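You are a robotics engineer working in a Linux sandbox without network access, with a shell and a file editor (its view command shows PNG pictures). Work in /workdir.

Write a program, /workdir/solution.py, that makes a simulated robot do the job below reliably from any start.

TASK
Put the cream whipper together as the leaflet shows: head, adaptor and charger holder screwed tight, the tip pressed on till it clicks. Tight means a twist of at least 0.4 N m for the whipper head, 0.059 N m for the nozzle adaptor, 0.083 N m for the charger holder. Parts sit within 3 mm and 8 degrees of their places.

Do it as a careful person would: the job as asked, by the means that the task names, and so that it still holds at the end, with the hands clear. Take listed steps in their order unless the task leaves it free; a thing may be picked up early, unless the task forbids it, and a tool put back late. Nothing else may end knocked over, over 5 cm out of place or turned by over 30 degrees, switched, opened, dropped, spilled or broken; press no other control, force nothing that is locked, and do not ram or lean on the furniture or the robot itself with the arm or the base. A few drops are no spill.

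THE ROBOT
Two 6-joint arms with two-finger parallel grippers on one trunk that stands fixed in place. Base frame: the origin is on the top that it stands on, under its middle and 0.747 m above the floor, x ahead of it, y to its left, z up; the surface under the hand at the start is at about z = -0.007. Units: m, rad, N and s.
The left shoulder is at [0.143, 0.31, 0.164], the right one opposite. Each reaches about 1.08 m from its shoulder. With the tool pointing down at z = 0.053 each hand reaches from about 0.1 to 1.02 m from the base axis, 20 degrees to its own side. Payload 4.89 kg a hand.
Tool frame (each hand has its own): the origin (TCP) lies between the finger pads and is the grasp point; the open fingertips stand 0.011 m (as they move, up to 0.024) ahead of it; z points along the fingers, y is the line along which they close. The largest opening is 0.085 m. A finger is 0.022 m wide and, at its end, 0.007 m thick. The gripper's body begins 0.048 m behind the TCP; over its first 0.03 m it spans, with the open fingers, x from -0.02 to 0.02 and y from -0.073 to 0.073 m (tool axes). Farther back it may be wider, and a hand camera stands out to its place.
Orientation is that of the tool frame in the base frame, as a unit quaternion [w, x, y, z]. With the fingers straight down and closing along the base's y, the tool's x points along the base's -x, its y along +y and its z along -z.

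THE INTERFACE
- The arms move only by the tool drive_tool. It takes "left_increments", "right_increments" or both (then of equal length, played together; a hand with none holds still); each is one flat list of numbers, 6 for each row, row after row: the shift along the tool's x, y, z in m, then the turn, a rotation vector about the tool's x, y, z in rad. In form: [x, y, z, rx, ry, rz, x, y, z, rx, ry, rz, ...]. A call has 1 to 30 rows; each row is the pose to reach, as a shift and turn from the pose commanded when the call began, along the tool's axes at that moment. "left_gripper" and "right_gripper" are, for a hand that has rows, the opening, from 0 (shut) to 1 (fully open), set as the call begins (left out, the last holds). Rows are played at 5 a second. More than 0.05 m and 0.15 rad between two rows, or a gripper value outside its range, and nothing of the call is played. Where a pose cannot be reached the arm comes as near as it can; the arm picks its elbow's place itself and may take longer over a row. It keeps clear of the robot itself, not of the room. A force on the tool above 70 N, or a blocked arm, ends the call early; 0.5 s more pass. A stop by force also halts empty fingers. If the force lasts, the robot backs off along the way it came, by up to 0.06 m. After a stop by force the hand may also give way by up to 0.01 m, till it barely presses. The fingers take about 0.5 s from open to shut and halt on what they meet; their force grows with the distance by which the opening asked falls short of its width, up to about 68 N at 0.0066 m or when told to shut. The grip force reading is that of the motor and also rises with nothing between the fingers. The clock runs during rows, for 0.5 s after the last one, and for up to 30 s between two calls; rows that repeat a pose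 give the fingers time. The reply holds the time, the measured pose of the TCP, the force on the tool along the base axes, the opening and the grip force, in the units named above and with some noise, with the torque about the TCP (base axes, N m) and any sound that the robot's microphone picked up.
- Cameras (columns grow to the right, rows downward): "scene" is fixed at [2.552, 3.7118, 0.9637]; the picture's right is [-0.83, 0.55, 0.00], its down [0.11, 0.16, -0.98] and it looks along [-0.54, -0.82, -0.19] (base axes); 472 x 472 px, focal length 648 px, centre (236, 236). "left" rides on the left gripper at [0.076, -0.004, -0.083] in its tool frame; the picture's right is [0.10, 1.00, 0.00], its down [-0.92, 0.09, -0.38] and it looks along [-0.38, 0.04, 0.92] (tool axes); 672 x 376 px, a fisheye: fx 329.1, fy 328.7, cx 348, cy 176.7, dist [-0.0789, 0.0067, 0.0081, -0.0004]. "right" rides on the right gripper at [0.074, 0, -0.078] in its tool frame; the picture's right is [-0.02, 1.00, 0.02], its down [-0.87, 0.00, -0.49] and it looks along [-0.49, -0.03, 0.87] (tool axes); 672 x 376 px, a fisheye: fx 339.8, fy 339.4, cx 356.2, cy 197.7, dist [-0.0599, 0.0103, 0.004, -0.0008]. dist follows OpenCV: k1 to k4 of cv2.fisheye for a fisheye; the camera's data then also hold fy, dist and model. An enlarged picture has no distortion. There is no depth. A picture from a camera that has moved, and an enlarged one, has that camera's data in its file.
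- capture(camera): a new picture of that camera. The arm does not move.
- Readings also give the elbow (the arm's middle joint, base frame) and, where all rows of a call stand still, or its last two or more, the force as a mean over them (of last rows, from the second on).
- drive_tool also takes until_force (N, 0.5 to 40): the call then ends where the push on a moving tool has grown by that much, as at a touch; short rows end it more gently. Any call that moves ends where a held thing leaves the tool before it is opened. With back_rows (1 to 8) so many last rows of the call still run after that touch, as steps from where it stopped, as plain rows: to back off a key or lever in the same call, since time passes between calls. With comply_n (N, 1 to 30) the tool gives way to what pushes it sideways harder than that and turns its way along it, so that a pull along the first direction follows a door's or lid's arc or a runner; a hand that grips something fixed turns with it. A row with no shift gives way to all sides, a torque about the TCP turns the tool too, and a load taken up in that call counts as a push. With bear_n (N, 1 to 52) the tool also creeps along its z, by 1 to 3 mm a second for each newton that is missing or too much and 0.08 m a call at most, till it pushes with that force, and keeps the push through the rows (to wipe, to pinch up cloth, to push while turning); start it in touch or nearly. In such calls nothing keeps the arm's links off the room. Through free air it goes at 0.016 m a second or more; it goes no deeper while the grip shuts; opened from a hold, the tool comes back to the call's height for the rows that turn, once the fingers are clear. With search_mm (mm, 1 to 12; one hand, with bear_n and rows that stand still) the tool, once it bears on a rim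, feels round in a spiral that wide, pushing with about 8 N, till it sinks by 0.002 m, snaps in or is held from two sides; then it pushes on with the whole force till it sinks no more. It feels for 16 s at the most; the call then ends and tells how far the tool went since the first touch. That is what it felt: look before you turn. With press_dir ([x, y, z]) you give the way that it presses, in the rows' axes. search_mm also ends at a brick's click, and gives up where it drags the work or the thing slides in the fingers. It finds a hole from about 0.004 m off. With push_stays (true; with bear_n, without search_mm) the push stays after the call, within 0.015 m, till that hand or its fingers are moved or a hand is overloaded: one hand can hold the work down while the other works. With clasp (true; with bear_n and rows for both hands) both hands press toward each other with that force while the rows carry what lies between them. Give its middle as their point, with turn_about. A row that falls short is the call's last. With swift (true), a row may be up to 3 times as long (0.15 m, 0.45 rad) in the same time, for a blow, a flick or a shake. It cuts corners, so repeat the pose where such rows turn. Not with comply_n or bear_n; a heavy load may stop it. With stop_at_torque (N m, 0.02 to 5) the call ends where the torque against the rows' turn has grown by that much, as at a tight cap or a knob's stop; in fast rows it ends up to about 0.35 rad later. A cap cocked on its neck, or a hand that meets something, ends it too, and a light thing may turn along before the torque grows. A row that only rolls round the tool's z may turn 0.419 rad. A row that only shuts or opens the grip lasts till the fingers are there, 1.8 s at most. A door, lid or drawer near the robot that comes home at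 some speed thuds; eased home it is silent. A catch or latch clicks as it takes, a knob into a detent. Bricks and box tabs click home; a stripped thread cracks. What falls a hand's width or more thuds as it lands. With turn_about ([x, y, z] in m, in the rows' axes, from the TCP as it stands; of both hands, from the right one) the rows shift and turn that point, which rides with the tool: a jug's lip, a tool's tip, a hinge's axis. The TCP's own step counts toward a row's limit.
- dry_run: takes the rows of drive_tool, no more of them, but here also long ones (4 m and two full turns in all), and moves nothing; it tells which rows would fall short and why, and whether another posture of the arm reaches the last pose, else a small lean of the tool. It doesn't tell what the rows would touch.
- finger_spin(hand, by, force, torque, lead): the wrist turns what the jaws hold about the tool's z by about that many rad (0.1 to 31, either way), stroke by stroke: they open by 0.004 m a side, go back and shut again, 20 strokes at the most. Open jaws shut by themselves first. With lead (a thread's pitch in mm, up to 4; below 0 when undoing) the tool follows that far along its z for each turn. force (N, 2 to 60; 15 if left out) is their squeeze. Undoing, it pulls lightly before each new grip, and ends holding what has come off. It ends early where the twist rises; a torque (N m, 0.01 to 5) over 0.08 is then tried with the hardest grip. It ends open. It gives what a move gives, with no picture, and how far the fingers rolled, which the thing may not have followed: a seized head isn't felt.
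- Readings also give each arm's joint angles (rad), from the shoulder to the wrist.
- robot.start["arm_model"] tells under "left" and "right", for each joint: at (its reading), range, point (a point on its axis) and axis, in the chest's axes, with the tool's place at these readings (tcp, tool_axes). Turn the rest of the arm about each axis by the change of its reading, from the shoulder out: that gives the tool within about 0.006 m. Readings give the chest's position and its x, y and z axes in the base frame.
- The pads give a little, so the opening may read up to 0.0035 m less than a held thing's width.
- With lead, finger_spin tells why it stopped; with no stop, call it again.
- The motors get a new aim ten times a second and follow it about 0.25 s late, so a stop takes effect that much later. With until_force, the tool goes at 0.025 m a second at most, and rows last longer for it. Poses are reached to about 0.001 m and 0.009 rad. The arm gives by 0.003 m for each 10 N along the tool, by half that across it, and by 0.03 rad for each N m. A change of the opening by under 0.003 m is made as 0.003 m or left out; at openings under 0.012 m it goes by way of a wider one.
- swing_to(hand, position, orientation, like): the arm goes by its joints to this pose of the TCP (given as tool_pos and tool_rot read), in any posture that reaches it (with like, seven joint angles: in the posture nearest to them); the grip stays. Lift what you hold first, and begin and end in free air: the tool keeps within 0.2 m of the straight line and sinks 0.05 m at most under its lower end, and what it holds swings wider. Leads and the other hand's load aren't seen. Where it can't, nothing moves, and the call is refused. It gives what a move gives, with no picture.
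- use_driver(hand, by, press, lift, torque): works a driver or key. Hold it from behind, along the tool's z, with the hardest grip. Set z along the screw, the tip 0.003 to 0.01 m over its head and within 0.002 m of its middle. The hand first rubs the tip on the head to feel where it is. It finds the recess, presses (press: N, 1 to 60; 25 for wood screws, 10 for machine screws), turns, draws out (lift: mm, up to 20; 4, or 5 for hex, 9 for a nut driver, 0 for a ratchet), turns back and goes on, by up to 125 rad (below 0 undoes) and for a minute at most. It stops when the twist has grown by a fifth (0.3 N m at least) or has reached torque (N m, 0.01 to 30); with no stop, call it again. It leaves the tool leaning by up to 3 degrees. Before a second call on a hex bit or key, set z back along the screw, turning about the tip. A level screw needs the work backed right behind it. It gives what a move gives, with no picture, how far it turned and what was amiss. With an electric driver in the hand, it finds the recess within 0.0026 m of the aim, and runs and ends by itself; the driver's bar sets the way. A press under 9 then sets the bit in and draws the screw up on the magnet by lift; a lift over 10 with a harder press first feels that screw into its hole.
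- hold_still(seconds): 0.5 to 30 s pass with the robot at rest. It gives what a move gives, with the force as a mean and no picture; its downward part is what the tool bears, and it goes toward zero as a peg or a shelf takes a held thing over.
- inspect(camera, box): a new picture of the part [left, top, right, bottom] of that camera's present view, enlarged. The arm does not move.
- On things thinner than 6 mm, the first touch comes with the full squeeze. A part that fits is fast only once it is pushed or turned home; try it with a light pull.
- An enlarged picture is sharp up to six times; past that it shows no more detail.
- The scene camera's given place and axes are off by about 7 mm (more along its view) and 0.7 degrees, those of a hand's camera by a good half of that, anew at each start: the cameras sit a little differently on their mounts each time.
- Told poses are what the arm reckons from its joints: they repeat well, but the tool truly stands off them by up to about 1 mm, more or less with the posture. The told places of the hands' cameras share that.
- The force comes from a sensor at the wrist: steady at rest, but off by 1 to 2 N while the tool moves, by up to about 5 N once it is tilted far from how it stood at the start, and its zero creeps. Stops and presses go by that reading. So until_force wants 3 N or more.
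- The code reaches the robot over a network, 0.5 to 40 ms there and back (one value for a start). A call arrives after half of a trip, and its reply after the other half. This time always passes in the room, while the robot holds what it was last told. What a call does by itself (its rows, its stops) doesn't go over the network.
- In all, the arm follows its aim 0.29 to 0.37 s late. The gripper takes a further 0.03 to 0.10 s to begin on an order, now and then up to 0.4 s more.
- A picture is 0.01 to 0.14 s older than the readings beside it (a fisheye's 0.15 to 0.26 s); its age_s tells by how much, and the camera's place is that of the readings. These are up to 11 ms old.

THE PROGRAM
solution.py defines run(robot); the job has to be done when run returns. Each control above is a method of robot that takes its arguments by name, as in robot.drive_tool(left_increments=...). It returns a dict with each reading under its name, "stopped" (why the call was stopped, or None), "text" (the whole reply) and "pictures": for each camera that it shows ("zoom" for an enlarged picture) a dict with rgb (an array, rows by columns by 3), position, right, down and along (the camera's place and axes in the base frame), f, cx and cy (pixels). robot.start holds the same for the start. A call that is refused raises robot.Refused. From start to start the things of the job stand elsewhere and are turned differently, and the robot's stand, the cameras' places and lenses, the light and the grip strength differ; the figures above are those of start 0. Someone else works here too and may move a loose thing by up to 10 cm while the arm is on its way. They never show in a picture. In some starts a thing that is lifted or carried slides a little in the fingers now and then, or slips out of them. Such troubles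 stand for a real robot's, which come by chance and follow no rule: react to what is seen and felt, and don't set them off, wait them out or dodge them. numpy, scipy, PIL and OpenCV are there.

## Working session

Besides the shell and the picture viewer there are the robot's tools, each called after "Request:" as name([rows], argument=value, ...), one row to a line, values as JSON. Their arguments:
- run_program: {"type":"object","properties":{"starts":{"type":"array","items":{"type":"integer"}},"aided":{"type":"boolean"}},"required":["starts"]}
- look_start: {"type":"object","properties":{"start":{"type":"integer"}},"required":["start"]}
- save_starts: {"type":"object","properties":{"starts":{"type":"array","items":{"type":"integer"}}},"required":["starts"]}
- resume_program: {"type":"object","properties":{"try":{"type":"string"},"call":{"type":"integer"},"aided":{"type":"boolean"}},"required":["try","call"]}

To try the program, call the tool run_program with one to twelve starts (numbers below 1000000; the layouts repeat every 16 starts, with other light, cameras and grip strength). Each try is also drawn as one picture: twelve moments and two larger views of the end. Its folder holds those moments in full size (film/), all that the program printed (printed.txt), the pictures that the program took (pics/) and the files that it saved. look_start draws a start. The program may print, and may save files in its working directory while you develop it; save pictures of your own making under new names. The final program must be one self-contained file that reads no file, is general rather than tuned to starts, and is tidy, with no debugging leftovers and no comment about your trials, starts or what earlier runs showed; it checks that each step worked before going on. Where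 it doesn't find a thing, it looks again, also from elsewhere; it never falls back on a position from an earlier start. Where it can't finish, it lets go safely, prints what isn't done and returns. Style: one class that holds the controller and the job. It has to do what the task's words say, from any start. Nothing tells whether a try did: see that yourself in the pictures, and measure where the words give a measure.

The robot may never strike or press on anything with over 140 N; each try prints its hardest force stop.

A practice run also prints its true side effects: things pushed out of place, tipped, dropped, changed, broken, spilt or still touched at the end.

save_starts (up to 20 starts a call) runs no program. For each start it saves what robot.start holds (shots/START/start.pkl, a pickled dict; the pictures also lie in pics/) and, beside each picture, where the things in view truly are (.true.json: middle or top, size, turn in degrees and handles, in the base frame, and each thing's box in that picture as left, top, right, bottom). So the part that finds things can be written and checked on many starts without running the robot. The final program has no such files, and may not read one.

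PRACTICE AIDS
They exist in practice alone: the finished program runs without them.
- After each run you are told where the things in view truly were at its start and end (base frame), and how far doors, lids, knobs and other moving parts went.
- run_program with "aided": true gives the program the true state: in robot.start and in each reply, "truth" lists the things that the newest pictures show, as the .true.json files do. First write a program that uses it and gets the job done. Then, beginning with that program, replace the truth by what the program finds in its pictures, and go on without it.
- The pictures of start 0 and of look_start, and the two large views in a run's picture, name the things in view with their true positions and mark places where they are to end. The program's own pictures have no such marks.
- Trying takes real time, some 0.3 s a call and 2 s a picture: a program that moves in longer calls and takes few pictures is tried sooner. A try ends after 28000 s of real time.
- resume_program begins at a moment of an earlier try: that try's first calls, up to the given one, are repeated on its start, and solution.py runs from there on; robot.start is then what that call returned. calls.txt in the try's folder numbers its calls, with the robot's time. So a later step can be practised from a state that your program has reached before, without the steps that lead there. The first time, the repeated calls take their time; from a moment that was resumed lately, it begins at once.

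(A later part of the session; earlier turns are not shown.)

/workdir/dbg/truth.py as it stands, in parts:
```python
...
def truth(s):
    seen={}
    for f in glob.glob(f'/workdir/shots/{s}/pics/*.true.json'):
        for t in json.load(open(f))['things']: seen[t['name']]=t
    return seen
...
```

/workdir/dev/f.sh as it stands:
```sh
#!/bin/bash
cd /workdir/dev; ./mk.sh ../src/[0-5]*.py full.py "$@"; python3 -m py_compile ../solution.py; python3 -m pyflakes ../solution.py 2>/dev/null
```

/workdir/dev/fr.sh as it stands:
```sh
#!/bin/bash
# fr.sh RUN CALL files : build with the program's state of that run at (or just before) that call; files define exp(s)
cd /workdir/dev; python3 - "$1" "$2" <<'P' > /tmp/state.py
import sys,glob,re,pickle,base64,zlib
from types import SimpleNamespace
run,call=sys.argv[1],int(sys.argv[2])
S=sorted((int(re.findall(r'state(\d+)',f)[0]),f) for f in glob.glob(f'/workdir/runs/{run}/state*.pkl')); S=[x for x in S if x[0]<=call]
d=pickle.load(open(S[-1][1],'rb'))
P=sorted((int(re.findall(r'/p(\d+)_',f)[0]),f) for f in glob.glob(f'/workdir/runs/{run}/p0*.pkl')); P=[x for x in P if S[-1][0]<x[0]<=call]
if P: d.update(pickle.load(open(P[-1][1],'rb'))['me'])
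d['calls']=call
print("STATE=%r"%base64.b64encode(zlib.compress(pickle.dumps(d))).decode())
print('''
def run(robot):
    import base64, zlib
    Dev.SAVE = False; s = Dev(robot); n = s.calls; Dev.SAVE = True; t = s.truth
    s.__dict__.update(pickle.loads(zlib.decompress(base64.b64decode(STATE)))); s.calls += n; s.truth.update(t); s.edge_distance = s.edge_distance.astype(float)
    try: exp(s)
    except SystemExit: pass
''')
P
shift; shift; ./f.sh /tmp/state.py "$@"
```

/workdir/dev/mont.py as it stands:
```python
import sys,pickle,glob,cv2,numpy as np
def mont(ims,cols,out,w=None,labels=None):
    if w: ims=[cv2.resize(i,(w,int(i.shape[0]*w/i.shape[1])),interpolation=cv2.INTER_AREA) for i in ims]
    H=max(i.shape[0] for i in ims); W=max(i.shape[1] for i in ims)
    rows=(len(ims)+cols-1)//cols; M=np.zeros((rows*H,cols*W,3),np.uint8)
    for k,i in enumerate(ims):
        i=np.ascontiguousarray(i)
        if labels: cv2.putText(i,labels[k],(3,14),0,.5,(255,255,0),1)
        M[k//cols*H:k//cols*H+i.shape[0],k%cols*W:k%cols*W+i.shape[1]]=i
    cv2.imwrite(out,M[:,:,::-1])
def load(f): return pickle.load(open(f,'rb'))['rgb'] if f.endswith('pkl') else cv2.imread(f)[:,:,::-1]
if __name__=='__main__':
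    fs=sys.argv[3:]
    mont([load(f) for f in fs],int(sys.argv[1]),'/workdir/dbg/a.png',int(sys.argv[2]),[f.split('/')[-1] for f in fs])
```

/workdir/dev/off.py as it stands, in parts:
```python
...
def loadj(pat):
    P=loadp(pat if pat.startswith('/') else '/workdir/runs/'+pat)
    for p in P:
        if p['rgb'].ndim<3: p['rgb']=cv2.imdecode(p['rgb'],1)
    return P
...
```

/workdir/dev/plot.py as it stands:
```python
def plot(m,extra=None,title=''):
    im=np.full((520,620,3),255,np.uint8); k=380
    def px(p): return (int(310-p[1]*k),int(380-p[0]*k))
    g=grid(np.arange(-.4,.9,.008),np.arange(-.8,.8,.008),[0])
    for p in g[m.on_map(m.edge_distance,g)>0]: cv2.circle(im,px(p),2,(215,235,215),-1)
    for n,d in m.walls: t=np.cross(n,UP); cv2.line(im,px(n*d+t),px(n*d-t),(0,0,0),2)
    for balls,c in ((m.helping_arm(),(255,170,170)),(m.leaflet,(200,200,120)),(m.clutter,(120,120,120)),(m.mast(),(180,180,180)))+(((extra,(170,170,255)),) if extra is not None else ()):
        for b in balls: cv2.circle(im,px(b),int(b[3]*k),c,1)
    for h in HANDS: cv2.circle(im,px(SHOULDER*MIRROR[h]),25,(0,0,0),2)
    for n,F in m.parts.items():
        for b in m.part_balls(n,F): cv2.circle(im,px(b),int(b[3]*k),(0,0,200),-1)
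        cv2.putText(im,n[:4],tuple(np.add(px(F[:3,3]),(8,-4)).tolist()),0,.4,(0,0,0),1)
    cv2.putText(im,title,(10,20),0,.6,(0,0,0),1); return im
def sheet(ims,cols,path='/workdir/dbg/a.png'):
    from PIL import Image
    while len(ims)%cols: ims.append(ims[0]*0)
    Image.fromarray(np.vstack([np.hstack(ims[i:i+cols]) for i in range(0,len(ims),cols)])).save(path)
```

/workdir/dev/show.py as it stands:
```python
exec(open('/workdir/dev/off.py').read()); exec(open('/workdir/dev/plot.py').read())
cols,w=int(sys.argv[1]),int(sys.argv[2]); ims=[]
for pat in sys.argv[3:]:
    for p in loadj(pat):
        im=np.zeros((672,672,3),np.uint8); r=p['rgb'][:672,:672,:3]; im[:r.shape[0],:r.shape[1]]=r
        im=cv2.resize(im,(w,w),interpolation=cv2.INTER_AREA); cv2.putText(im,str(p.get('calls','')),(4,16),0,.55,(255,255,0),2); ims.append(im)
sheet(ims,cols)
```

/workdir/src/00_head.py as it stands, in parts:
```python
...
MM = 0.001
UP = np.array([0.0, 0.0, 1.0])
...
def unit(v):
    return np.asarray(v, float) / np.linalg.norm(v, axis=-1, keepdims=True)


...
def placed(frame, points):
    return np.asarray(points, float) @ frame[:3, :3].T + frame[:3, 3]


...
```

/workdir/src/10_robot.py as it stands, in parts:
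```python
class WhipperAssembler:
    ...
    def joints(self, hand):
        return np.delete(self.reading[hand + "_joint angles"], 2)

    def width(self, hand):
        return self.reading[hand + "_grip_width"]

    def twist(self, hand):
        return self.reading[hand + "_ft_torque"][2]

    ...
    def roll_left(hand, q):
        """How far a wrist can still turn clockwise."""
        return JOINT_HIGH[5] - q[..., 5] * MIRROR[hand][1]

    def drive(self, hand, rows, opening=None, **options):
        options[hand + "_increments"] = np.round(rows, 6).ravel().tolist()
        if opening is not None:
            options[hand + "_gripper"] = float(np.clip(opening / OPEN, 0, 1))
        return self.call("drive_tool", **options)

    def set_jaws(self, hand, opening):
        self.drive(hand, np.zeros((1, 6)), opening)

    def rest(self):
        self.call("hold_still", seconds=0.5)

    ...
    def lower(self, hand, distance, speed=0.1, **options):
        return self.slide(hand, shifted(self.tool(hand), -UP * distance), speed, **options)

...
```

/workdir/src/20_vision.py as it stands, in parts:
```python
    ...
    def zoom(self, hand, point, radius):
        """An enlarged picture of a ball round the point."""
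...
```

View /workdir/dbg/a.png

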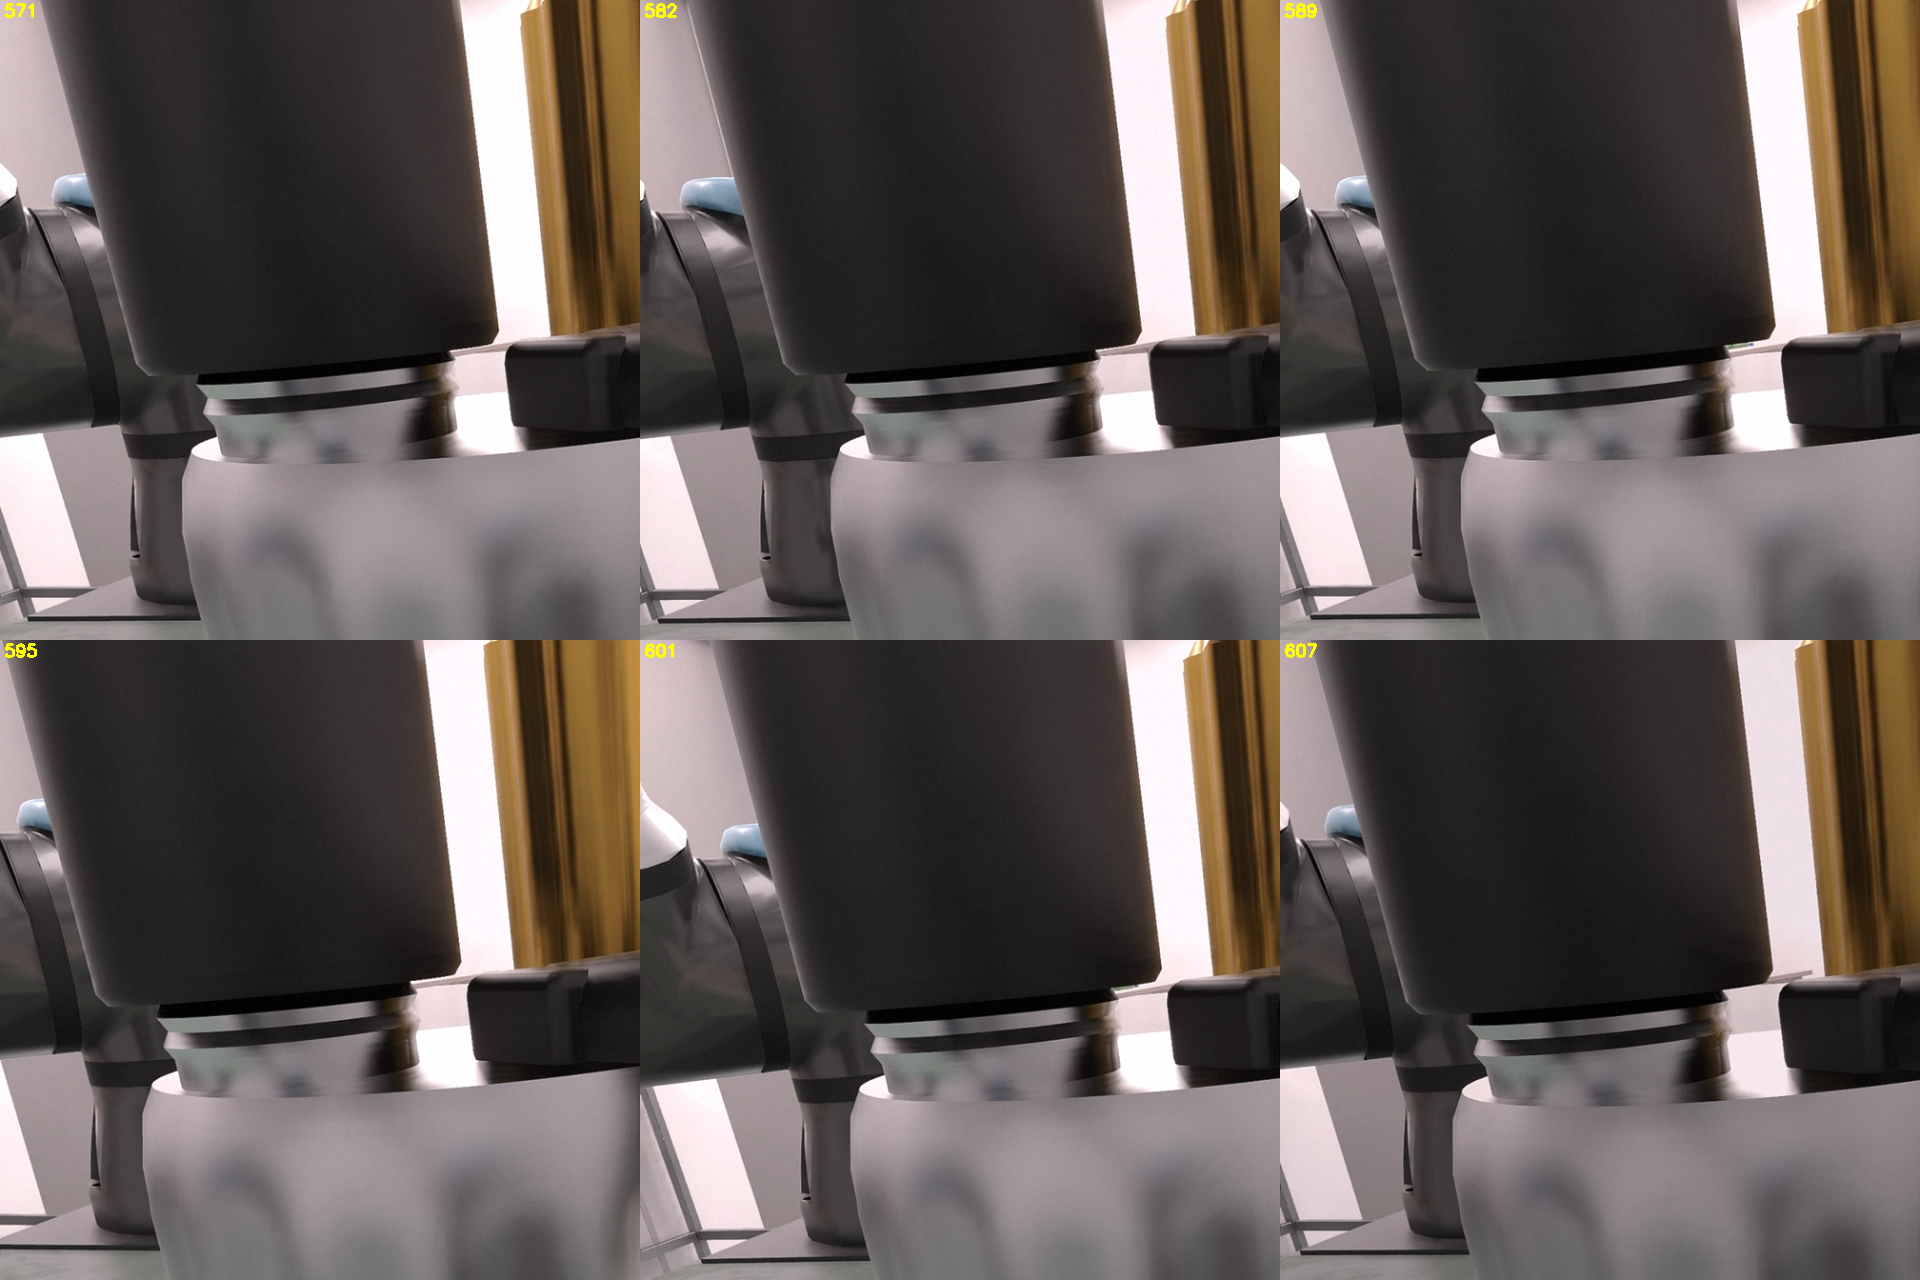

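```bash
cd /workdir/dev; cat > hm.py <<'E'
exec(open('off.py').read())
P=loadj(sys.argv[1]+'/p*_x_*.pkl'); fs=sorted(glob.glob('/workdir/runs/'+sys.argv[1]+'/p*_x_*.pkl'))
def g(p): return cv2.GaussianBlur(cv2.cvtColor(p['rgb'],cv2.COLOR_RGB2GRAY).astype(np.float32),(0,0),1.0)
ref=g(P[1]); k=672/640
def warp(p):
    # same camera axes: map by intrinsics
    r=P[1]; s=p['f']/r['f']; A=np.array([[s,0,p['cx']-s*r['cx']],[0,s,p['cy']-s*r['cy']]],np.float32); return A
def edge(im,x0,y0,dx,dy,n=12):
    t=np.arange(-n,n+.01,.25); v=ndimage.map_coordinates(im,[y0+t*dy,x0+t*dx],order=1); d=np.abs(np.gradient(v))**2; d=np.maximum(d-.3*d.max(),0); return (d*t).sum()/d.sum()
mask=np.zeros((672,672),np.uint8); mask[int(450*k):int(630*k),int(175*k):int(630*k)]=1; mask[int(335*k):int(450*k),int(503*k):int(600*k)]=1; mask[int(395*k):int(450*k),int(195*k):int(480*k)]=1
base=None
for f,p in zip(fs,P):
    im=g(p); A=warp(p); im=cv2.warpAffine(im,A,(672,672),flags=cv2.INTER_LINEAR|cv2.WARP_INVERSE_MAP,borderMode=cv2.BORDER_REPLICATE)
    t=ref[int(335*k):int(450*k),int(503*k):int(590*k)]; r=cv2.matchTemplate(im,t,cv2.TM_CCOEFF_NORMED); y,x=np.unravel_index(r.argmax(),r.shape)
    W=np.array([[1,0,-(x-int(503*k))],[0,1,-(y-int(335*k))]],np.float32)
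    _,W=cv2.findTransformECC(im,ref,W,cv2.MOTION_AFFINE,(3,100,1e-6),mask,1)
    im=cv2.warpAffine(im,W,(672,672),borderMode=cv2.BORDER_REPLICATE)
    v=np.array([np.mean([edge(im,(496+.1*d)*k,(310+d)*k,1,0,7) for d in range(-10,10,2)]),np.mean([edge(im,(468+.11*d)*k,(60+d)*k,1,0) for d in range(-10,10,2)]),
      np.mean([edge(im,(475+d)*k,346*k,0,1,7) for d in range(-8,8,2)]), np.mean([edge(im,508*k,(375+d)*k,1,0,7) for d in range(-8,8,2)]),
      np.mean([edge(im,(545+.08*d)*k,(290+d)*k,1,0,7) for d in range(-8,8,2)]),np.mean([edge(im,(525+.08*d)*k,(60+d)*k,1,0,7) for d in range(-8,8,2)])])*88/p['f']
    print(f.split('_')[-1][:-4].ljust(8),'foot-block %.3f  top-adaptor %.3f low-adaptor %.3f foot z %.3f'%(v[0]-v[3],v[1]-v[5],v[0]-v[4],-v[2]))
E
python3 hm.py 042_start1
```

```text
a02      foot-block 0.142  top-adaptor -0.089 low-adaptor -0.150 foot z -0.070
free     foot-block 0.227  top-adaptor 0.010 low-adaptor -0.052 foot z -0.037
grip     foot-block 0.240  top-adaptor 0.028 low-adaptor -0.044 foot z -0.053
t45      foot-block 0.118  top-adaptor -0.258 low-adaptor -0.326 foot z -0.096
free2    foot-block 0.228  top-adaptor -0.108 low-adaptor -0.151 foot z -0.072
back     foot-block 0.266  top-adaptor -0.048 low-adaptor -0.099 foot z 0.135
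away2    foot-block 0.262  top-adaptor -0.014 low-adaptor -0.095 foot z 0.120
away5    foot-block 0.253  top-adaptor -0.033 low-adaptor -0.104 foot z 0.189
toward2  foot-block 0.271  top-adaptor 0.000 low-adaptor -0.092 foot z 0.107
toward5  foot-block 0.280  top-adaptor 0.009 low-adaptor -0.082 foot z 0.039
mid      foot-block 0.266  top-adaptor -0.024 low-adaptor -0.083 foot z 0.103
down     foot-block 0.289  top-adaptor 0.064 low-adaptor -0.032 foot z 0.078
up       foot-block 0.284  top-adaptor 0.048 low-adaptor -0.028 foot z 0.131
```

```bash
cd /workdir/dev; cat >> hm.py <<'E'
    L=np.mean([edge(im,(129+.25*d)*k,(335+d)*k,1,0,7) for d in range(-10,10,2)])*88/p['f']
    L2=np.mean([edge(im,(52+.25*d)*k,(50+d)*k,1,0,9) for d in range(-10,10,2)])*88/p['f']
    PL=np.mean([edge(im,(222+.2*d)*k,(435+d)*k,1,0,7) for d in range(-6,6,2)])*88/p['f']; PR=np.mean([edge(im,456*k,(412+d)*k,1,0,7) for d in range(-6,6,2)])*88/p['f']
    print('         width low %.3f  width top %.3f | right edge - port %.3f  block - port %.3f'%(v[0]-L,v[1]-L2,v[0]-PR,v[3]-PR))
E
python3 hm.py 042_start1 | head -14
```

```text
a02      foot-block 0.142  top-adaptor -0.089 low-adaptor -0.150 foot z -0.070
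         width low 0.111  width top -0.237 | right edge - port 0.103  block - port -0.038
free     foot-block 0.227  top-adaptor 0.010 low-adaptor -0.052 foot z -0.037
         width low 0.125  width top -0.235 | right edge - port 0.219  block - port -0.009
grip     foot-block 0.240  top-adaptor 0.028 low-adaptor -0.044 foot z -0.053
         width low 0.106  width top -0.255 | right edge - port 0.269  block - port 0.029
t45      foot-block 0.118  top-adaptor -0.258 low-adaptor -0.326 foot z -0.096
         width low 0.095  width top -0.288 | right edge - port 0.109  block - port -0.009
free2    foot-block 0.228  top-adaptor -0.108 low-adaptor -0.151 foot z -0.072
         width low 0.145  width top -0.214 | right edge - port 0.282  block - port 0.054
back     foot-block 0.266  top-adaptor -0.048 low-adaptor -0.099 foot z 0.135
         width low 0.174  width top -0.152 | right edge - port 0.282  block - port 0.016
away2    foot-block 0.262  top-adaptor -0.014 low-adaptor -0.095 foot z 0.120
         width low 0.176  width top -0.162 | right edge - port 0.322  block - port 0.060
```

```bash
cd /workdir/dev
cat > h2.py <<'E'
def exp(s):
    W,Hh=s.worker,s.helper
    head=s.parts['head']; foot=placed(head,np.array([15.05,0,31])*MM*s.scale); s.SAVE=False
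    s.zoom(Hh,foot,0.05)
    def st():
        t,h,b=(s.truth[n] for n in('holder','head','bottle'))
        return '%.0f: %.2f w%.1f rel %.0f head %.0f bot %.0f'%(np.degrees(s.joints(W)[5]),s.twist(W),s.width(W)*1e3,(t['yaw']-h['yaw'])%360,(h['yaw']-b['yaw'])%360,b['yaw'])
    print(s.reading[W+'_finger_force'],s.reading[Hh+'_finger_force'],s.width(Hh))
    out=[]
    for k in range(36):
        r=s.drive(W,[(0,0,0,0,0,0.035)]*2); out.append(st())
    for i in range(0,len(out),3): print(' | '.join(out[i:i+3]))
E
./fr.sh 041_start1 562 h2.py
```

```text
(no output)
```

Request:
resume_program(try="041_start1", call=562, aided=true)

```text
start 1: the program ran to its end; ended at 1113 s after 39 calls; force stops 0; side effects: whipper bottle is still touched; whipper holder is still touched; picture: runs/043_start1/film.png
truly, at the start (base frame, m): whipper bottle middle [0.195, 0.161, 0.063], turned 116.0 degrees; head gasket middle [0.233, 0.067, 0.002], turned -128.0 degrees; valve piston middle [0.311, 0.137, 0.009], turned -35.0 degrees; gas charger middle [0.202, 0.001, 0.03], turned 1.0 degrees; whipper head middle [0.356, 0.236, 0.019], turned 43.0 degrees; nozzle adaptor middle [0.471, 0.062, 0.008], turned 171.0 degrees; charger holder middle [0.459, 0.143, 0.011], turned -126.0 degrees; piping tip middle [0.246, -0.069, 0.006], turned 174.0 degrees; leaflet middle [0.646, 0.035, 0.126], turned -94.0 degrees; grey drying board middle [0.357, -0.152, 0.005], turned -72.0 degrees
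truly, at the end (base frame, m): whipper bottle middle [0.454, -0.11, 0.063], turned 150.0 degrees; whipper head middle [0.464, -0.118, 0.137], turned -132.0 degrees; nozzle adaptor middle [0.466, -0.097, 0.164], turned -114.0 degrees; charger holder middle [0.443, -0.122, 0.188], turned 159.0 degrees; piping tip middle [0.246, -0.069, 0.006], turned 174.0 degrees; grey drying board middle [0.357, -0.152, 0.005], turned -72.0 degrees; leaflet middle [0.646, 0.035, 0.126], turned -94.0 degrees
86.8 83.6 0.0585
15: 0.30 w25.8 rel 324 head 80 bot 152 | 13: 0.51 w25.8 rel 323 head 81 bot 151 | 11: 0.71 w25.8 rel 322 head 80 bot 151
10: 0.89 w25.8 rel 321 head 80 bot 151 | 8: 1.02 w25.8 rel 321 head 80 bot 150 | 6: 1.11 w25.8 rel 321 head 80 bot 150
4: 1.18 w25.8 rel 321 head 80 bot 150 | 2: 0.96 w26.2 rel 321 head 80 bot 150 | -1: 0.41 w26.2 rel 317 head 79 bot 152
-3: 0.12 w26.2 rel 315 head 79 bot 152 | -6: 0.03 w26.2 rel 313 head 79 bot 152 | -8: -0.03 w26.2 rel 310 head 79 bot 152
-10: 0.00 w26.2 rel 308 head 79 bot 152 | -12: 0.01 w26.2 rel 306 head 79 bot 152 | -14: -0.01 w26.2 rel 304 head 79 bot 152
-16: -0.01 w26.2 rel 302 head 79 bot 152 | -18: 0.03 w26.2 rel 300 head 79 bot 152 | -20: 0.12 w26.2 rel 298 head 79 bot 152
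-22: 0.20 w26.2 rel 297 head 79 bot 152 | -23: 0.58 w26.2 rel 295 head 79 bot 152 | -25: 0.63 w26.2 rel 294 head 79 bot 151
-27: 0.54 w26.2 rel 293 head 79 bot 151 | -29: 0.81 w26.2 rel 291 head 79 bot 151 | -30: 0.84 w26.2 rel 292 head 79 bot 150
-32: 1.10 w26.2 rel 291 head 79 bot 150 | -35: 0.93 w26.2 rel 292 head 78 bot 151 | -36: 1.01 w26.2 rel 291 head 78 bot 151
-39: 0.86 w26.2 rel 292 head 78 bot 151 | -41: 0.70 w26.2 rel 292 head 78 bot 151 | -43: 0.71 w26.2 rel 292 head 78 bot 151
-45: 0.67 w26.2 rel 292 head 78 bot 151 | -47: 0.65 w25.8 rel 292 head 78 bot 151 | -49: 0.72 w25.8 rel 292 head 78 bot 151
-51: 0.80 w25.8 rel 292 head 78 bot 151 | -53: 0.90 w25.8 rel 292 head 77 bot 151 | -54: 1.06 w25.8 rel 291 head 78 bot 150
```

```bash
cd /workdir/dev
cat > hc.py <<'E'
def setup(s):
    global W,Hh,rel,st,rewind,foot
    W,Hh=s.worker,s.helper
    head=s.parts['head']; foot=placed(head,np.array([15.05,0,31])*MM*s.scale); s.SAVE=False
    s.zoom(Hh,foot,0.05); s.log=lambda *a: None
    def rel(): return (s.truth['holder']['yaw']-s.truth['head']['yaw'])%360
    def st():
        t,h,b=(s.truth[n] for n in('holder','head','bottle'))
        return 'q%.0f: %.2f rel %.0f z %s head %.0f bot %.0f F%s'%(np.degrees(s.joints(W)[5]),s.twist(W),rel(),t['foot_top_z'],(h['yaw']-b['yaw'])%360,b['yaw'],np.round(s.reading[W+'_force']))+(' '+' '.join(l for l in s.reading['text'].split('\n') if 'heard' in l or 'stopped' in l))
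    def rewind(dz=0):
        s.set_jaws(W,0.038); r=5.8-s.roll_left(W,s.joints(W))
        while r>0.05:
            a=min(r,2.9); n=int(np.ceil(a/0.41)); s.drive(W,[(0,0,0,0,0,-a*k/n) for k in range(1,n+1)]); r-=a
        if dz: s.lower(W,dz)
        s.set_jaws(W,0)
def spin(s,a,per):
    n=min(int(np.ceil(a/per)),30); r0=rel(); s.drive(W,[(0,0,0,0,0,per*k) for k in range(1,n+1)]); print('  spin %.0f at %.2f -> %.0f |'%(np.degrees(per*n),per,(r0-rel()+20)%360-20),st())
E
cat > h3.py <<'E'
def exp(s):
    setup(s); print(st())
    spin(s,2.8,0.41)
    rewind(); spin(s,2.8,0.2); spin(s,2.8,0.1)
    rewind(0.006); spin(s,2.8,0.41); spin(s,1.4,0.05)
E
./fr.sh 041_start1 562 hc.py h3.py
```

```text
(no output)
```

Request:
resume_program(try="041_start1", call=562, aided=true)

```text
start 1: the program ran to its end; ended at 1110 s after 17 calls; force stops 0; side effects: whipper bottle is still touched; whipper holder is still touched; picture: runs/044_start1/film.png
truly, at the start (base frame, m): whipper bottle middle [0.195, 0.161, 0.063], turned 116.0 degrees; head gasket middle [0.233, 0.067, 0.002], turned -128.0 degrees; valve piston middle [0.311, 0.137, 0.009], turned -35.0 degrees; gas charger middle [0.202, 0.001, 0.03], turned 1.0 degrees; whipper head middle [0.356, 0.236, 0.019], turned 43.0 degrees; nozzle adaptor middle [0.471, 0.062, 0.008], turned 171.0 degrees; charger holder middle [0.459, 0.143, 0.011], turned -126.0 degrees; piping tip middle [0.246, -0.069, 0.006], turned 174.0 degrees; leaflet middle [0.646, 0.035, 0.126], turned -94.0 degrees; grey drying board middle [0.357, -0.152, 0.005], turned -72.0 degrees
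truly, at the end (base frame, m): whipper bottle middle [0.453, -0.111, 0.063], turned 152.0 degrees; whipper head middle [0.463, -0.119, 0.137], turned -129.0 degrees; nozzle adaptor middle [0.464, -0.098, 0.164], turned -111.0 degrees; charger holder middle [0.443, -0.124, 0.185], turned -40.0 degrees; piping tip middle [0.246, -0.069, 0.006], turned 174.0 degrees; grey drying board middle [0.357, -0.152, 0.005], turned -72.0 degrees; leaflet middle [0.646, 0.035, 0.126], turned -94.0 degrees
q17: 0.21 rel 326 z [0.15, 0.227] head 80 bot 152 F[-2.  0.  1.] 
  spin 164 at 0.41 -> 35 | q-146: 1.34 rel 291 z [0.15, 0.226] head 79 bot 150 F[-1.  2.  0.] 
  spin 160 at 0.20 -> 161 | q1: -0.01 rel 135 z [0.149, 0.226] head 79 bot 152 F[-5.  3.  0.] 
  spin 160 at 0.10 -> 161 | q-159: -0.02 rel 334 z [0.148, 0.225] head 79 bot 152 F[-2.  4.  0.] 
  spin 164 at 0.41 -> 164 | q-3: -0.02 rel 170 z [0.147, 0.224] head 79 bot 152 F[-4.  2.  0.] 
  spin 80 at 0.05 -> 81 | q-83: 0.01 rel 89 z [0.146, 0.223] head 79 bot 152 F[-2.  3.  0.]
```

```bash
cd /workdir/dev; tail -3 ../runs/044_start1/calls.txt; cat > h4.py <<'E'
def exp(s):
    setup(s); print(st()); out=[]
    for k in range(36):
        s.drive(W,[(0,0,0,0,0,0.035)]*2); out.append('%.0f:%.2f'%(rel(),s.twist(W)))
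    print(' '.join(out)); print(st())
    rewind(); out=[]; high=0
    for k in range(110):
        s.drive(W,[(0,0,0,0,0,0.05)]); out.append('%.0f:%.2f'%(rel(),s.twist(W)))
        high=high+1 if s.twist(W)>0.2 else 0
        if high>7: break
    print(' '.join(out)); print(st())
    s.SAVE=True; s.set_jaws(W,0.04); s.rest(); s.zoom(Hh,foot,0.025); print(st())
E
./fr.sh 041_start1 562 hc.py h4.py
```

```text
577 1102.0 s drive_tool
578 1104.0 s drive_tool
579 1110.2 s drive_tool
```

Request:
resume_program(try="044_start1", call=579, aided=true)

```text
start 1: the program ran to its end; ended at 1246 s after 156 calls; force stops 0; side effects: whipper bottle is still touched; picture: runs/045_start1/film.png
truly, at the start (base frame, m): whipper bottle middle [0.195, 0.161, 0.063], turned 116.0 degrees; head gasket middle [0.233, 0.067, 0.002], turned -128.0 degrees; valve piston middle [0.311, 0.137, 0.009], turned -35.0 degrees; gas charger middle [0.202, 0.001, 0.03], turned 1.0 degrees; whipper head middle [0.356, 0.236, 0.019], turned 43.0 degrees; nozzle adaptor middle [0.471, 0.062, 0.008], turned 171.0 degrees; charger holder middle [0.459, 0.143, 0.011], turned -126.0 degrees; piping tip middle [0.246, -0.069, 0.006], turned 174.0 degrees; leaflet middle [0.646, 0.035, 0.126], turned -94.0 degrees; grey drying board middle [0.357, -0.152, 0.005], turned -72.0 degrees
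truly, at the end (base frame, m): whipper bottle middle [0.453, -0.111, 0.063], turned 152.0 degrees; whipper head middle [0.463, -0.119, 0.137], turned -129.0 degrees; nozzle adaptor middle [0.464, -0.098, 0.164], turned -110.0 degrees; charger holder middle [0.443, -0.124, 0.183], turned -62.0 degrees; piping tip middle [0.246, -0.069, 0.006], turned 174.0 degrees; grey drying board middle [0.357, -0.152, 0.005], turned -72.0 degrees; leaflet middle [0.646, 0.035, 0.126], turned -94.0 degrees
q-83: 0.01 rel 89 z [0.146, 0.223] head 79 bot 152 F[-2.  3.  0.] 
87:0.02 85:-0.02 83:0.02 81:0.04 79:-0.03 77:-0.02 75:-0.01 73:-0.01 71:0.00 69:0.00 67:-0.02 65:-0.02 63:-0.01 61:-0.01 59:-0.03 57:0.03 55:0.06 53:0.07 51:-0.13 49:-0.04 47:0.00 45:-0.01 43:-0.02 40:-0.03 39:-0.03 36:0.01 35:0.02 32:0.02 30:0.02 28:-0.01 26:-0.01 24:0.04 22:0.09 20:-0.09 18:0.01 16:-0.02
q-155: -0.02 rel 16 z [0.146, 0.223] head 79 bot 152 F[ 1. -2. -3.] 
13:0.00 10:-0.02 8:0.00 5:0.01 2:-0.01 359:0.00 356:0.00 354:0.01 351:0.03 348:-0.02 345:-0.01 342:0.00 340:0.00 337:0.01 334:-0.01 331:0.00 328:0.01 326:0.02 323:0.03 320:-0.04 317:-0.01 315:-0.01 312:0.00 309:0.00 306:0.00 304:-0.02 301:-0.02 298:0.00 295:0.00 292:0.05 290:-0.03 287:0.00 284:-0.03 282:-0.02 279:-0.02 276:-0.02 273:0.01 271:0.00 268:-0.02 265:0.00 262:0.09 259:-0.05 256:-0.04 254:-0.01 251:0.00 248:-0.04 245:0.00 242:-0.03 239:0.01 236:-0.04 234:0.03 231:-0.08 228:-0.05 225:-0.01 223:0.01 220:-0.03 217:-0.01 214:-0.02 211:-0.04 208:0.00 205:0.02 203:-0.02 200:-0.08 197:-0.02 194:-0.02 191:0.00 189:-0.03 186:-0.04 183:0.00 180:-0.02 177:-0.04 174:0.03 172:0.13 169:-0.05 166:-0.05 163:0.02 160:-0.03 157:-0.03 155:0.01 152:-0.03 149:-0.04 146:0.03 143:0.01 140:-0.13 137:0.01 135:-0.03 132:-0.03 129:0.00 126:-0.03 123:-0.03 121:0.01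 118:-0.04 115:-0.01 112:0.12 109:-0.06 107:-0.04 104:0.02 101:-0.03 98:0.01 95:0.01 92:-0.03 90:0.01 87:0.03 84:0.01 81:-0.05 78:0.02 76:-0.02 73:-0.03 70:0.00 67:0.01
q-153: 0.01 rel 67 z [0.145, 0.222] head 79 bot 152 F[ 3. -3. -5.] 
q-153: -0.02 rel 67 z [0.144, 0.221] head 79 bot 152 F[-0.  0. -1.]
```

```bash
cd /workdir/dev
cat > h5.py <<'E'
def exp(s):
    setup(s); print(st()); rewind(); out=[]; high=0
    for k in range(56):
        s.drive(W,[(0,0,0,0,0,0.1 if not high else 0.02)]); out.append('%.0f:%.2f'%(rel(),s.twist(W)))
        high=high+1 if s.twist(W)>0.08 else 0
        if s.twist(W)>0.3: break
    print(' '.join(out)); print(st())
    s.SAVE=True; s.set_jaws(W,0.04); s.rest(); s.zoom(Hh,foot,0.025); print(st()); s.set_jaws(W,0); out=[]
    for k in range(10):
        s.drive(W,[(0,0,0,0,0,-0.02)]); out.append('%.0f:%.2f'%(rel(),s.twist(W)))
    print(' '.join(out))
E
./fr.sh 041_start1 562 hc.py h5.py
```

```text
(no output)
```

Request:
resume_program(try="045_start1", call=735, aided=true)

```text
start 1: the program ran to its end; ended at 1271 s after 30 calls; force stops 0; side effects: whipper bottle is still touched; whipper holder is still touched; picture: runs/046_start1/film.png
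truly, at the start (base frame, m): whipper bottle middle [0.195, 0.161, 0.063], turned 116.0 degrees; head gasket middle [0.233, 0.067, 0.002], turned -128.0 degrees; valve piston middle [0.311, 0.137, 0.009], turned -35.0 degrees; gas charger middle [0.202, 0.001, 0.03], turned 1.0 degrees; whipper head middle [0.356, 0.236, 0.019], turned 43.0 degrees; nozzle adaptor middle [0.471, 0.062, 0.008], turned 171.0 degrees; charger holder middle [0.459, 0.143, 0.011], turned -126.0 degrees; piping tip middle [0.246, -0.069, 0.006], turned 174.0 degrees; leaflet middle [0.646, 0.035, 0.126], turned -94.0 degrees; grey drying board middle [0.357, -0.152, 0.005], turned -72.0 degrees
truly, at the end (base frame, m): whipper bottle middle [0.453, -0.112, 0.063], turned 152.0 degrees; whipper head middle [0.463, -0.119, 0.137], turned -129.0 degrees; nozzle adaptor middle [0.464, -0.098, 0.164], turned -110.0 degrees; charger holder middle [0.443, -0.124, 0.183], turned -98.0 degrees; piping tip middle [0.246, -0.069, 0.006], turned 174.0 degrees; grey drying board middle [0.357, -0.152, 0.005], turned -72.0 degrees; leaflet middle [0.646, 0.035, 0.126], turned -94.0 degrees
q-153: -0.03 rel 67 z [0.144, 0.221] head 79 bot 152 F[-1. -0. -0.] 
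61:-0.02 56:0.01 50:-0.07 44:-0.02 38:0.03 32:0.04 27:0.01 21:-0.11 19:0.37
q111: 0.37 rel 19 z [0.144, 0.221] head 79 bot 151 F[-5.  2.  8.] 
q110: -0.01 rel 19 z [0.144, 0.221] head 79 bot 152 F[-0. -0.  0.] 
20:-0.14 20:-0.20 23:-0.05 24:-0.07 25:-0.09 26:-0.09 27:-0.09 28:-0.08 30:-0.09 31:-0.07
```

```bash
cd /workdir/dev; python3 show.py 1 500 '046_start1/p*.pkl'
cat > h6.py <<'E'
def exp(s):
    setup(s); print(st())
    def scan(n,d):
        out=[]
        for k in range(n):
            s.drive(W,[(0,0,0,0,0,d)]); out.append('%.0f:%.2f'%(rel(),s.twist(W)))
        print(' '.join(out)); print(st())
    scan(50,0.035); scan(75,-0.035); scan(60,0.035)
E
./fr.sh 041_start1 562 hc.py h6.py; grep -n . ../runs/044_start1/calls.txt | tail -17
```

```text
563:563 1076.8 s capture
564:564 1076.8 s capture
565:565 1076.8 s inspect
566:566 1078.8 s drive_tool
567:567 1079.8 s drive_tool
568:568 1082.0 s drive_tool
569:569 1084.0 s drive_tool
570:570 1085.4 s drive_tool
571:571 1088.8 s drive_tool
572:572 1095.0 s drive_tool
573:573 1096.0 s drive_tool
574:574 1098.2 s drive_tool
575:575 1100.2 s drive_tool
576:576 1101.0 s drive_tool
577:577 1102.0 s drive_tool
578:578 1104.0 s drive_tool
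579:579 1110.2 s drive_tool
```

View /workdir/dbg/a.png

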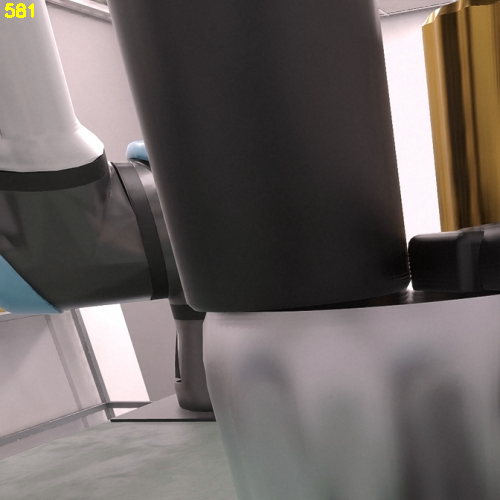

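Request:
resume_program(try="044_start1", call=570, aided=true)

```text
start 1: the program ran to its end; ended at 1235 s after 188 calls; force stops 0; side effects: whipper bottle is still touched; whipper holder is still touched; picture: runs/047_start1/film.png
truly, at the start (base frame, m): whipper bottle middle [0.195, 0.161, 0.063], turned 116.0 degrees; head gasket middle [0.233, 0.067, 0.002], turned -128.0 degrees; valve piston middle [0.311, 0.137, 0.009], turned -35.0 degrees; gas charger middle [0.202, 0.001, 0.03], turned 1.0 degrees; whipper head middle [0.356, 0.236, 0.019], turned 43.0 degrees; nozzle adaptor middle [0.471, 0.062, 0.008], turned 171.0 degrees; charger holder middle [0.459, 0.143, 0.011], turned -126.0 degrees; piping tip middle [0.246, -0.069, 0.006], turned 174.0 degrees; leaflet middle [0.646, 0.035, 0.126], turned -94.0 degrees; grey drying board middle [0.357, -0.152, 0.005], turned -72.0 degrees
truly, at the end (base frame, m): whipper bottle middle [0.457, -0.108, 0.065], turned 151.0 degrees; whipper head middle [0.471, -0.111, 0.139], turned -130.0 degrees; nozzle adaptor middle [0.474, -0.087, 0.165], turned -112.0 degrees; charger holder middle [0.454, -0.111, 0.191], turned 60.0 degrees; piping tip middle [0.246, -0.069, 0.006], turned 174.0 degrees; grey drying board middle [0.357, -0.152, 0.005], turned -72.0 degrees; leaflet middle [0.646, 0.035, 0.126], turned -94.0 degrees
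q162: -0.01 rel 296 z [0.15, 0.226] head 79 bot 152 F[-2. -1.  1.] 
294:0.01 292:0.04 290:0.02 288:-0.02 286:-0.01 284:0.00 282:0.00 280:0.00 278:0.00 276:-0.01 274:0.00 271:0.02 269:0.00 267:0.01 265:0.02 263:0.02 261:0.03 259:-0.01 257:-0.01 255:0.00 253:0.00 251:0.02 249:0.01 247:0.00 244:0.00 242:0.01 240:0.02 238:0.01 236:0.02 234:0.03 232:0.07 230:-0.02 228:-0.01 226:0.00 224:-0.01 222:0.01 220:0.01 218:0.01 216:0.01 214:0.01 211:0.02 209:0.00 207:0.01 205:0.02 203:0.04 201:0.04 199:-0.02 197:-0.01 195:0.00 193:0.00
q61: 0.00 rel 193 z [0.149, 0.226] head 79 bot 152 F[-4.  1.  0.] 
195:-0.04 197:-0.03 199:-0.04 201:-0.08 203:0.00 205:0.01 207:0.01 209:0.00 211:-0.01 213:-0.01 215:-0.02 217:-0.02 219:-0.01 221:-0.02 223:-0.02 225:-0.01 227:-0.03 229:-0.02 231:-0.08 233:0.02 235:-0.01 237:-0.01 239:0.00 241:0.01 243:-0.01 245:0.00 247:-0.01 249:-0.03 251:-0.01 253:-0.02 255:-0.02 257:0.00 259:-0.04 260:-0.02 263:0.03 265:0.00 267:0.02 269:-0.03 271:-0.01 273:0.00 275:-0.01 277:0.00 279:-0.01 281:0.00 283:-0.03 285:0.00 287:-0.02 289:-0.05 291:0.08 293:0.11 295:0.00 297:0.01 299:-0.03 301:0.00 303:-0.02 305:0.00 307:-0.02 306:-0.01 307:-0.01 307:0.00 307:0.00 307:0.01 307:0.02 308:-0.01 308:0.02 308:0.02 308:0.02 309:-0.01 309:0.02 310:0.03 310:0.01 310:0.02 310:0.02 311:0.04 311:0.04
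q175: 0.04 rel 311 z [0.151, 0.231] head 79 bot 151 F[-13. -12.   2.] 
309:0.05 307:0.04 305:0.04 303:0.04 301:0.06 299:0.06 297:0.05 295:0.07 293:0.07 291:0.08 289:0.04 287:0.04 285:0.04 283:0.05 281:0.05 279:0.04 277:0.05 275:0.02 273:0.06 271:0.04 269:0.04 267:0.06 265:0.06 263:0.07 261:0.08 259:0.01 257:0.05 255:0.03 253:0.04 251:0.03 249:0.02 247:0.03 245:0.03 243:0.01 241:0.02 239:0.03 237:0.02 235:0.04 233:0.05 230:-0.02 229:0.01 227:0.00 224:0.03 223:0.01 220:0.00 219:0.01 216:0.01 214:0.01 213:0.00 210:-0.02 208:0.01 206:0.02 204:0.01 203:0.02 200:-0.06 198:-0.01 196:0.01 194:0.00 192:-0.02 190:-0.01
q54: -0.01 rel 190 z [0.151, 0.23] head 79 bot 151 F[-17. -10.   3.]
```

```bash
cd /workdir/dev; cat >> hc.py <<'E'
def scan(s,n,d,stop=9):
    out=[]
    for k in range(n):
        s.drive(W,[(0,0,0,0,0,d)]); out.append('%.0f:%.2f'%(rel(),s.twist(W)))
        if abs(s.twist(W))>stop: break
    print(' '.join(out)); print(st(),s.reading[W+'_ft_torque'])
def shot(s,tag):
    head=s.parts['head']; toblock=unit(head[:3,:3]@np.array([-9.85,7.9,0]))
    s.rest(); s.tag=tag; s.SAVE=True; s.zoom(Hh,foot+toblock*0.004+UP*0.004,0.021); print(tag,st(),s.reading[W+'_ft_torque'])
E
cat > h7.py <<'E'
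def exp(s):
    setup(s); shot(s,'g0'); s.set_jaws(W,0.038); shot(s,'free'); s.drive(W,[(0,0,0,0,0,np.pi/8*k) for k in range(1,5)]); s.set_jaws(W,0); shot(s,'g1')
    scan(s,25,-0.035); shot(s,'back'); scan(s,35,0.035,0.45); shot(s,'fwd')
E
./fr.sh 041_start1 562 hc.py h7.py
```

```text
(no output)
```

Request:
resume_program(try="044_start1", call=570, aided=true)

```text
start 1: the program ran to its end; ended at 1144 s after 76 calls; force stops 0; side effects: whipper bottle is still touched; whipper holder is still touched; picture: runs/048_start1/film.png
truly, at the start (base frame, m): whipper bottle middle [0.195, 0.161, 0.063], turned 116.0 degrees; head gasket middle [0.233, 0.067, 0.002], turned -128.0 degrees; valve piston middle [0.311, 0.137, 0.009], turned -35.0 degrees; gas charger middle [0.202, 0.001, 0.03], turned 1.0 degrees; whipper head middle [0.356, 0.236, 0.019], turned 43.0 degrees; nozzle adaptor middle [0.471, 0.062, 0.008], turned 171.0 degrees; charger holder middle [0.459, 0.143, 0.011], turned -126.0 degrees; piping tip middle [0.246, -0.069, 0.006], turned 174.0 degrees; leaflet middle [0.646, 0.035, 0.126], turned -94.0 degrees; grey drying board middle [0.357, -0.152, 0.005], turned -72.0 degrees
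truly, at the end (base frame, m): whipper bottle middle [0.453, -0.111, 0.064], turned 152.0 degrees; whipper head middle [0.463, -0.119, 0.137], turned -129.0 degrees; nozzle adaptor middle [0.464, -0.097, 0.165], turned -111.0 degrees; charger holder middle [0.443, -0.123, 0.188], turned 144.0 degrees; piping tip middle [0.246, -0.069, 0.006], turned 174.0 degrees; grey drying board middle [0.357, -0.152, 0.005], turned -72.0 degrees; leaflet middle [0.646, 0.035, 0.126], turned -94.0 degrees
g0 q162: 0.01 rel 296 z [0.15, 0.226] head 79 bot 152 F[-2. -1.  1.]  [-0.11, 0.02, 0.01]
free q162: -0.01 rel 296 z [0.15, 0.226] head 79 bot 152 F[0. 0. 0.]  [-0.08, 0.0, -0.01]
g1 q72: 0.02 rel 296 z [0.15, 0.227] head 79 bot 152 F[-1.  2.  0.]  [0.03, 0.02, 0.02]
298:-0.01 299:-0.03 301:-0.02 303:-0.01 305:-0.01 307:-0.01 309:-0.02 311:0.00 313:-0.03 315:-0.03 317:-0.02 319:0.04 321:0.03 322:0.04 324:0.03 326:0.04 328:-0.01 330:-0.02 332:0.01 334:-0.03 336:-0.02 338:0.01 340:-0.01 342:-0.04 344:-0.02
q122: -0.02 rel 344 z [0.15, 0.227] head 79 bot 152 F[-1. -1.  0.]  [0.8, 0.24, -0.02]
back q122: -0.02 rel 344 z [0.15, 0.227] head 79 bot 152 F[-4.  4.  0.]  [0.57, -0.13, -0.02]
342:-0.01 340:-0.02 338:0.00 336:0.00 334:-0.02 332:0.02 330:0.01 328:-0.01 326:0.02 323:0.01 322:-0.09 320:0.05 317:-0.01 315:-0.04 313:0.01 311:-0.02 309:0.02 307:-0.01 305:0.00 303:0.02 301:-0.01 299:0.01 297:-0.01 295:0.03 293:0.05 291:-0.06 289:-0.04 287:-0.01 285:0.01 283:0.00 281:-0.01 279:0.02 277:-0.02 275:-0.02 273:0.01
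q51: 0.01 rel 273 z [0.15, 0.227] head 79 bot 152 F[ 3.  0. -8.]  [-0.74, 0.36, 0.01]
fwd q51: -0.02 rel 273 z [0.15, 0.227] head 79 bot 152 F[-5.  4.  5.]  [0.49, -0.37, -0.02]
```

```bash
cd /workdir/dev; mkdir -p ../runs/cmp; rm -f ../runs/cmp/*; cp ../runs/042_start1/p*_{a02,free,t45,back}.pkl ../runs/cmp/; for f in ../runs/048_start1/p*.pkl; do b=$(basename $f); cp $f ../runs/cmp/p1${b:2}; done; python3 hm.py cmp; python3 show.py 3 600 'cmp/p0*_free.pkl' 'cmp/p1*_free.pkl' 'cmp/p1*back.pkl'
```

```text
a02      foot-block 0.142  top-adaptor -0.089 low-adaptor -0.150 foot z -0.070
         width low 0.111  width top -0.237 | right edge - port 0.103  block - port -0.038
free     foot-block 0.227  top-adaptor 0.010 low-adaptor -0.052 foot z -0.037
         width low 0.125  width top -0.235 | right edge - port 0.219  block - port -0.009
t45      foot-block 0.118  top-adaptor -0.258 low-adaptor -0.326 foot z -0.096
         width low 0.095  width top -0.288 | right edge - port 0.109  block - port -0.009
back     foot-block 0.266  top-adaptor -0.048 low-adaptor -0.099 foot z 0.135
         width low 0.174  width top -0.152 | right edge - port 0.282  block - port 0.016
g0       foot-block 0.318  top-adaptor -0.567 low-adaptor -0.444 foot z -0.320
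         width low 0.273  width top -0.067 | right edge - port 0.460  block - port 0.142
free     foot-block 0.317  top-adaptor -0.578 low-adaptor -0.457 foot z -0.308
         width low 0.267  width top -0.075 | right edge - port 0.361  block - port 0.045
g1       foot-block 0.317  top-adaptor -0.548 low-adaptor -0.444 foot z -0.263
         width low 0.270  width top -0.017 | right edge - port 0.356  block - port 0.039
back     foot-block 0.295  top-adaptor -0.513 low-adaptor -0.466 foot z 0.061
         width low 0.303  width top -0.082 | right edge - port 0.280  block - port -0.015
fwd      foot-block 0.298  top-adaptor -0.461 low-adaptor -0.463 foot z -0.482
         width low 0.265  width top -0.191 | right edge - port 0.287  block - port -0.011
```

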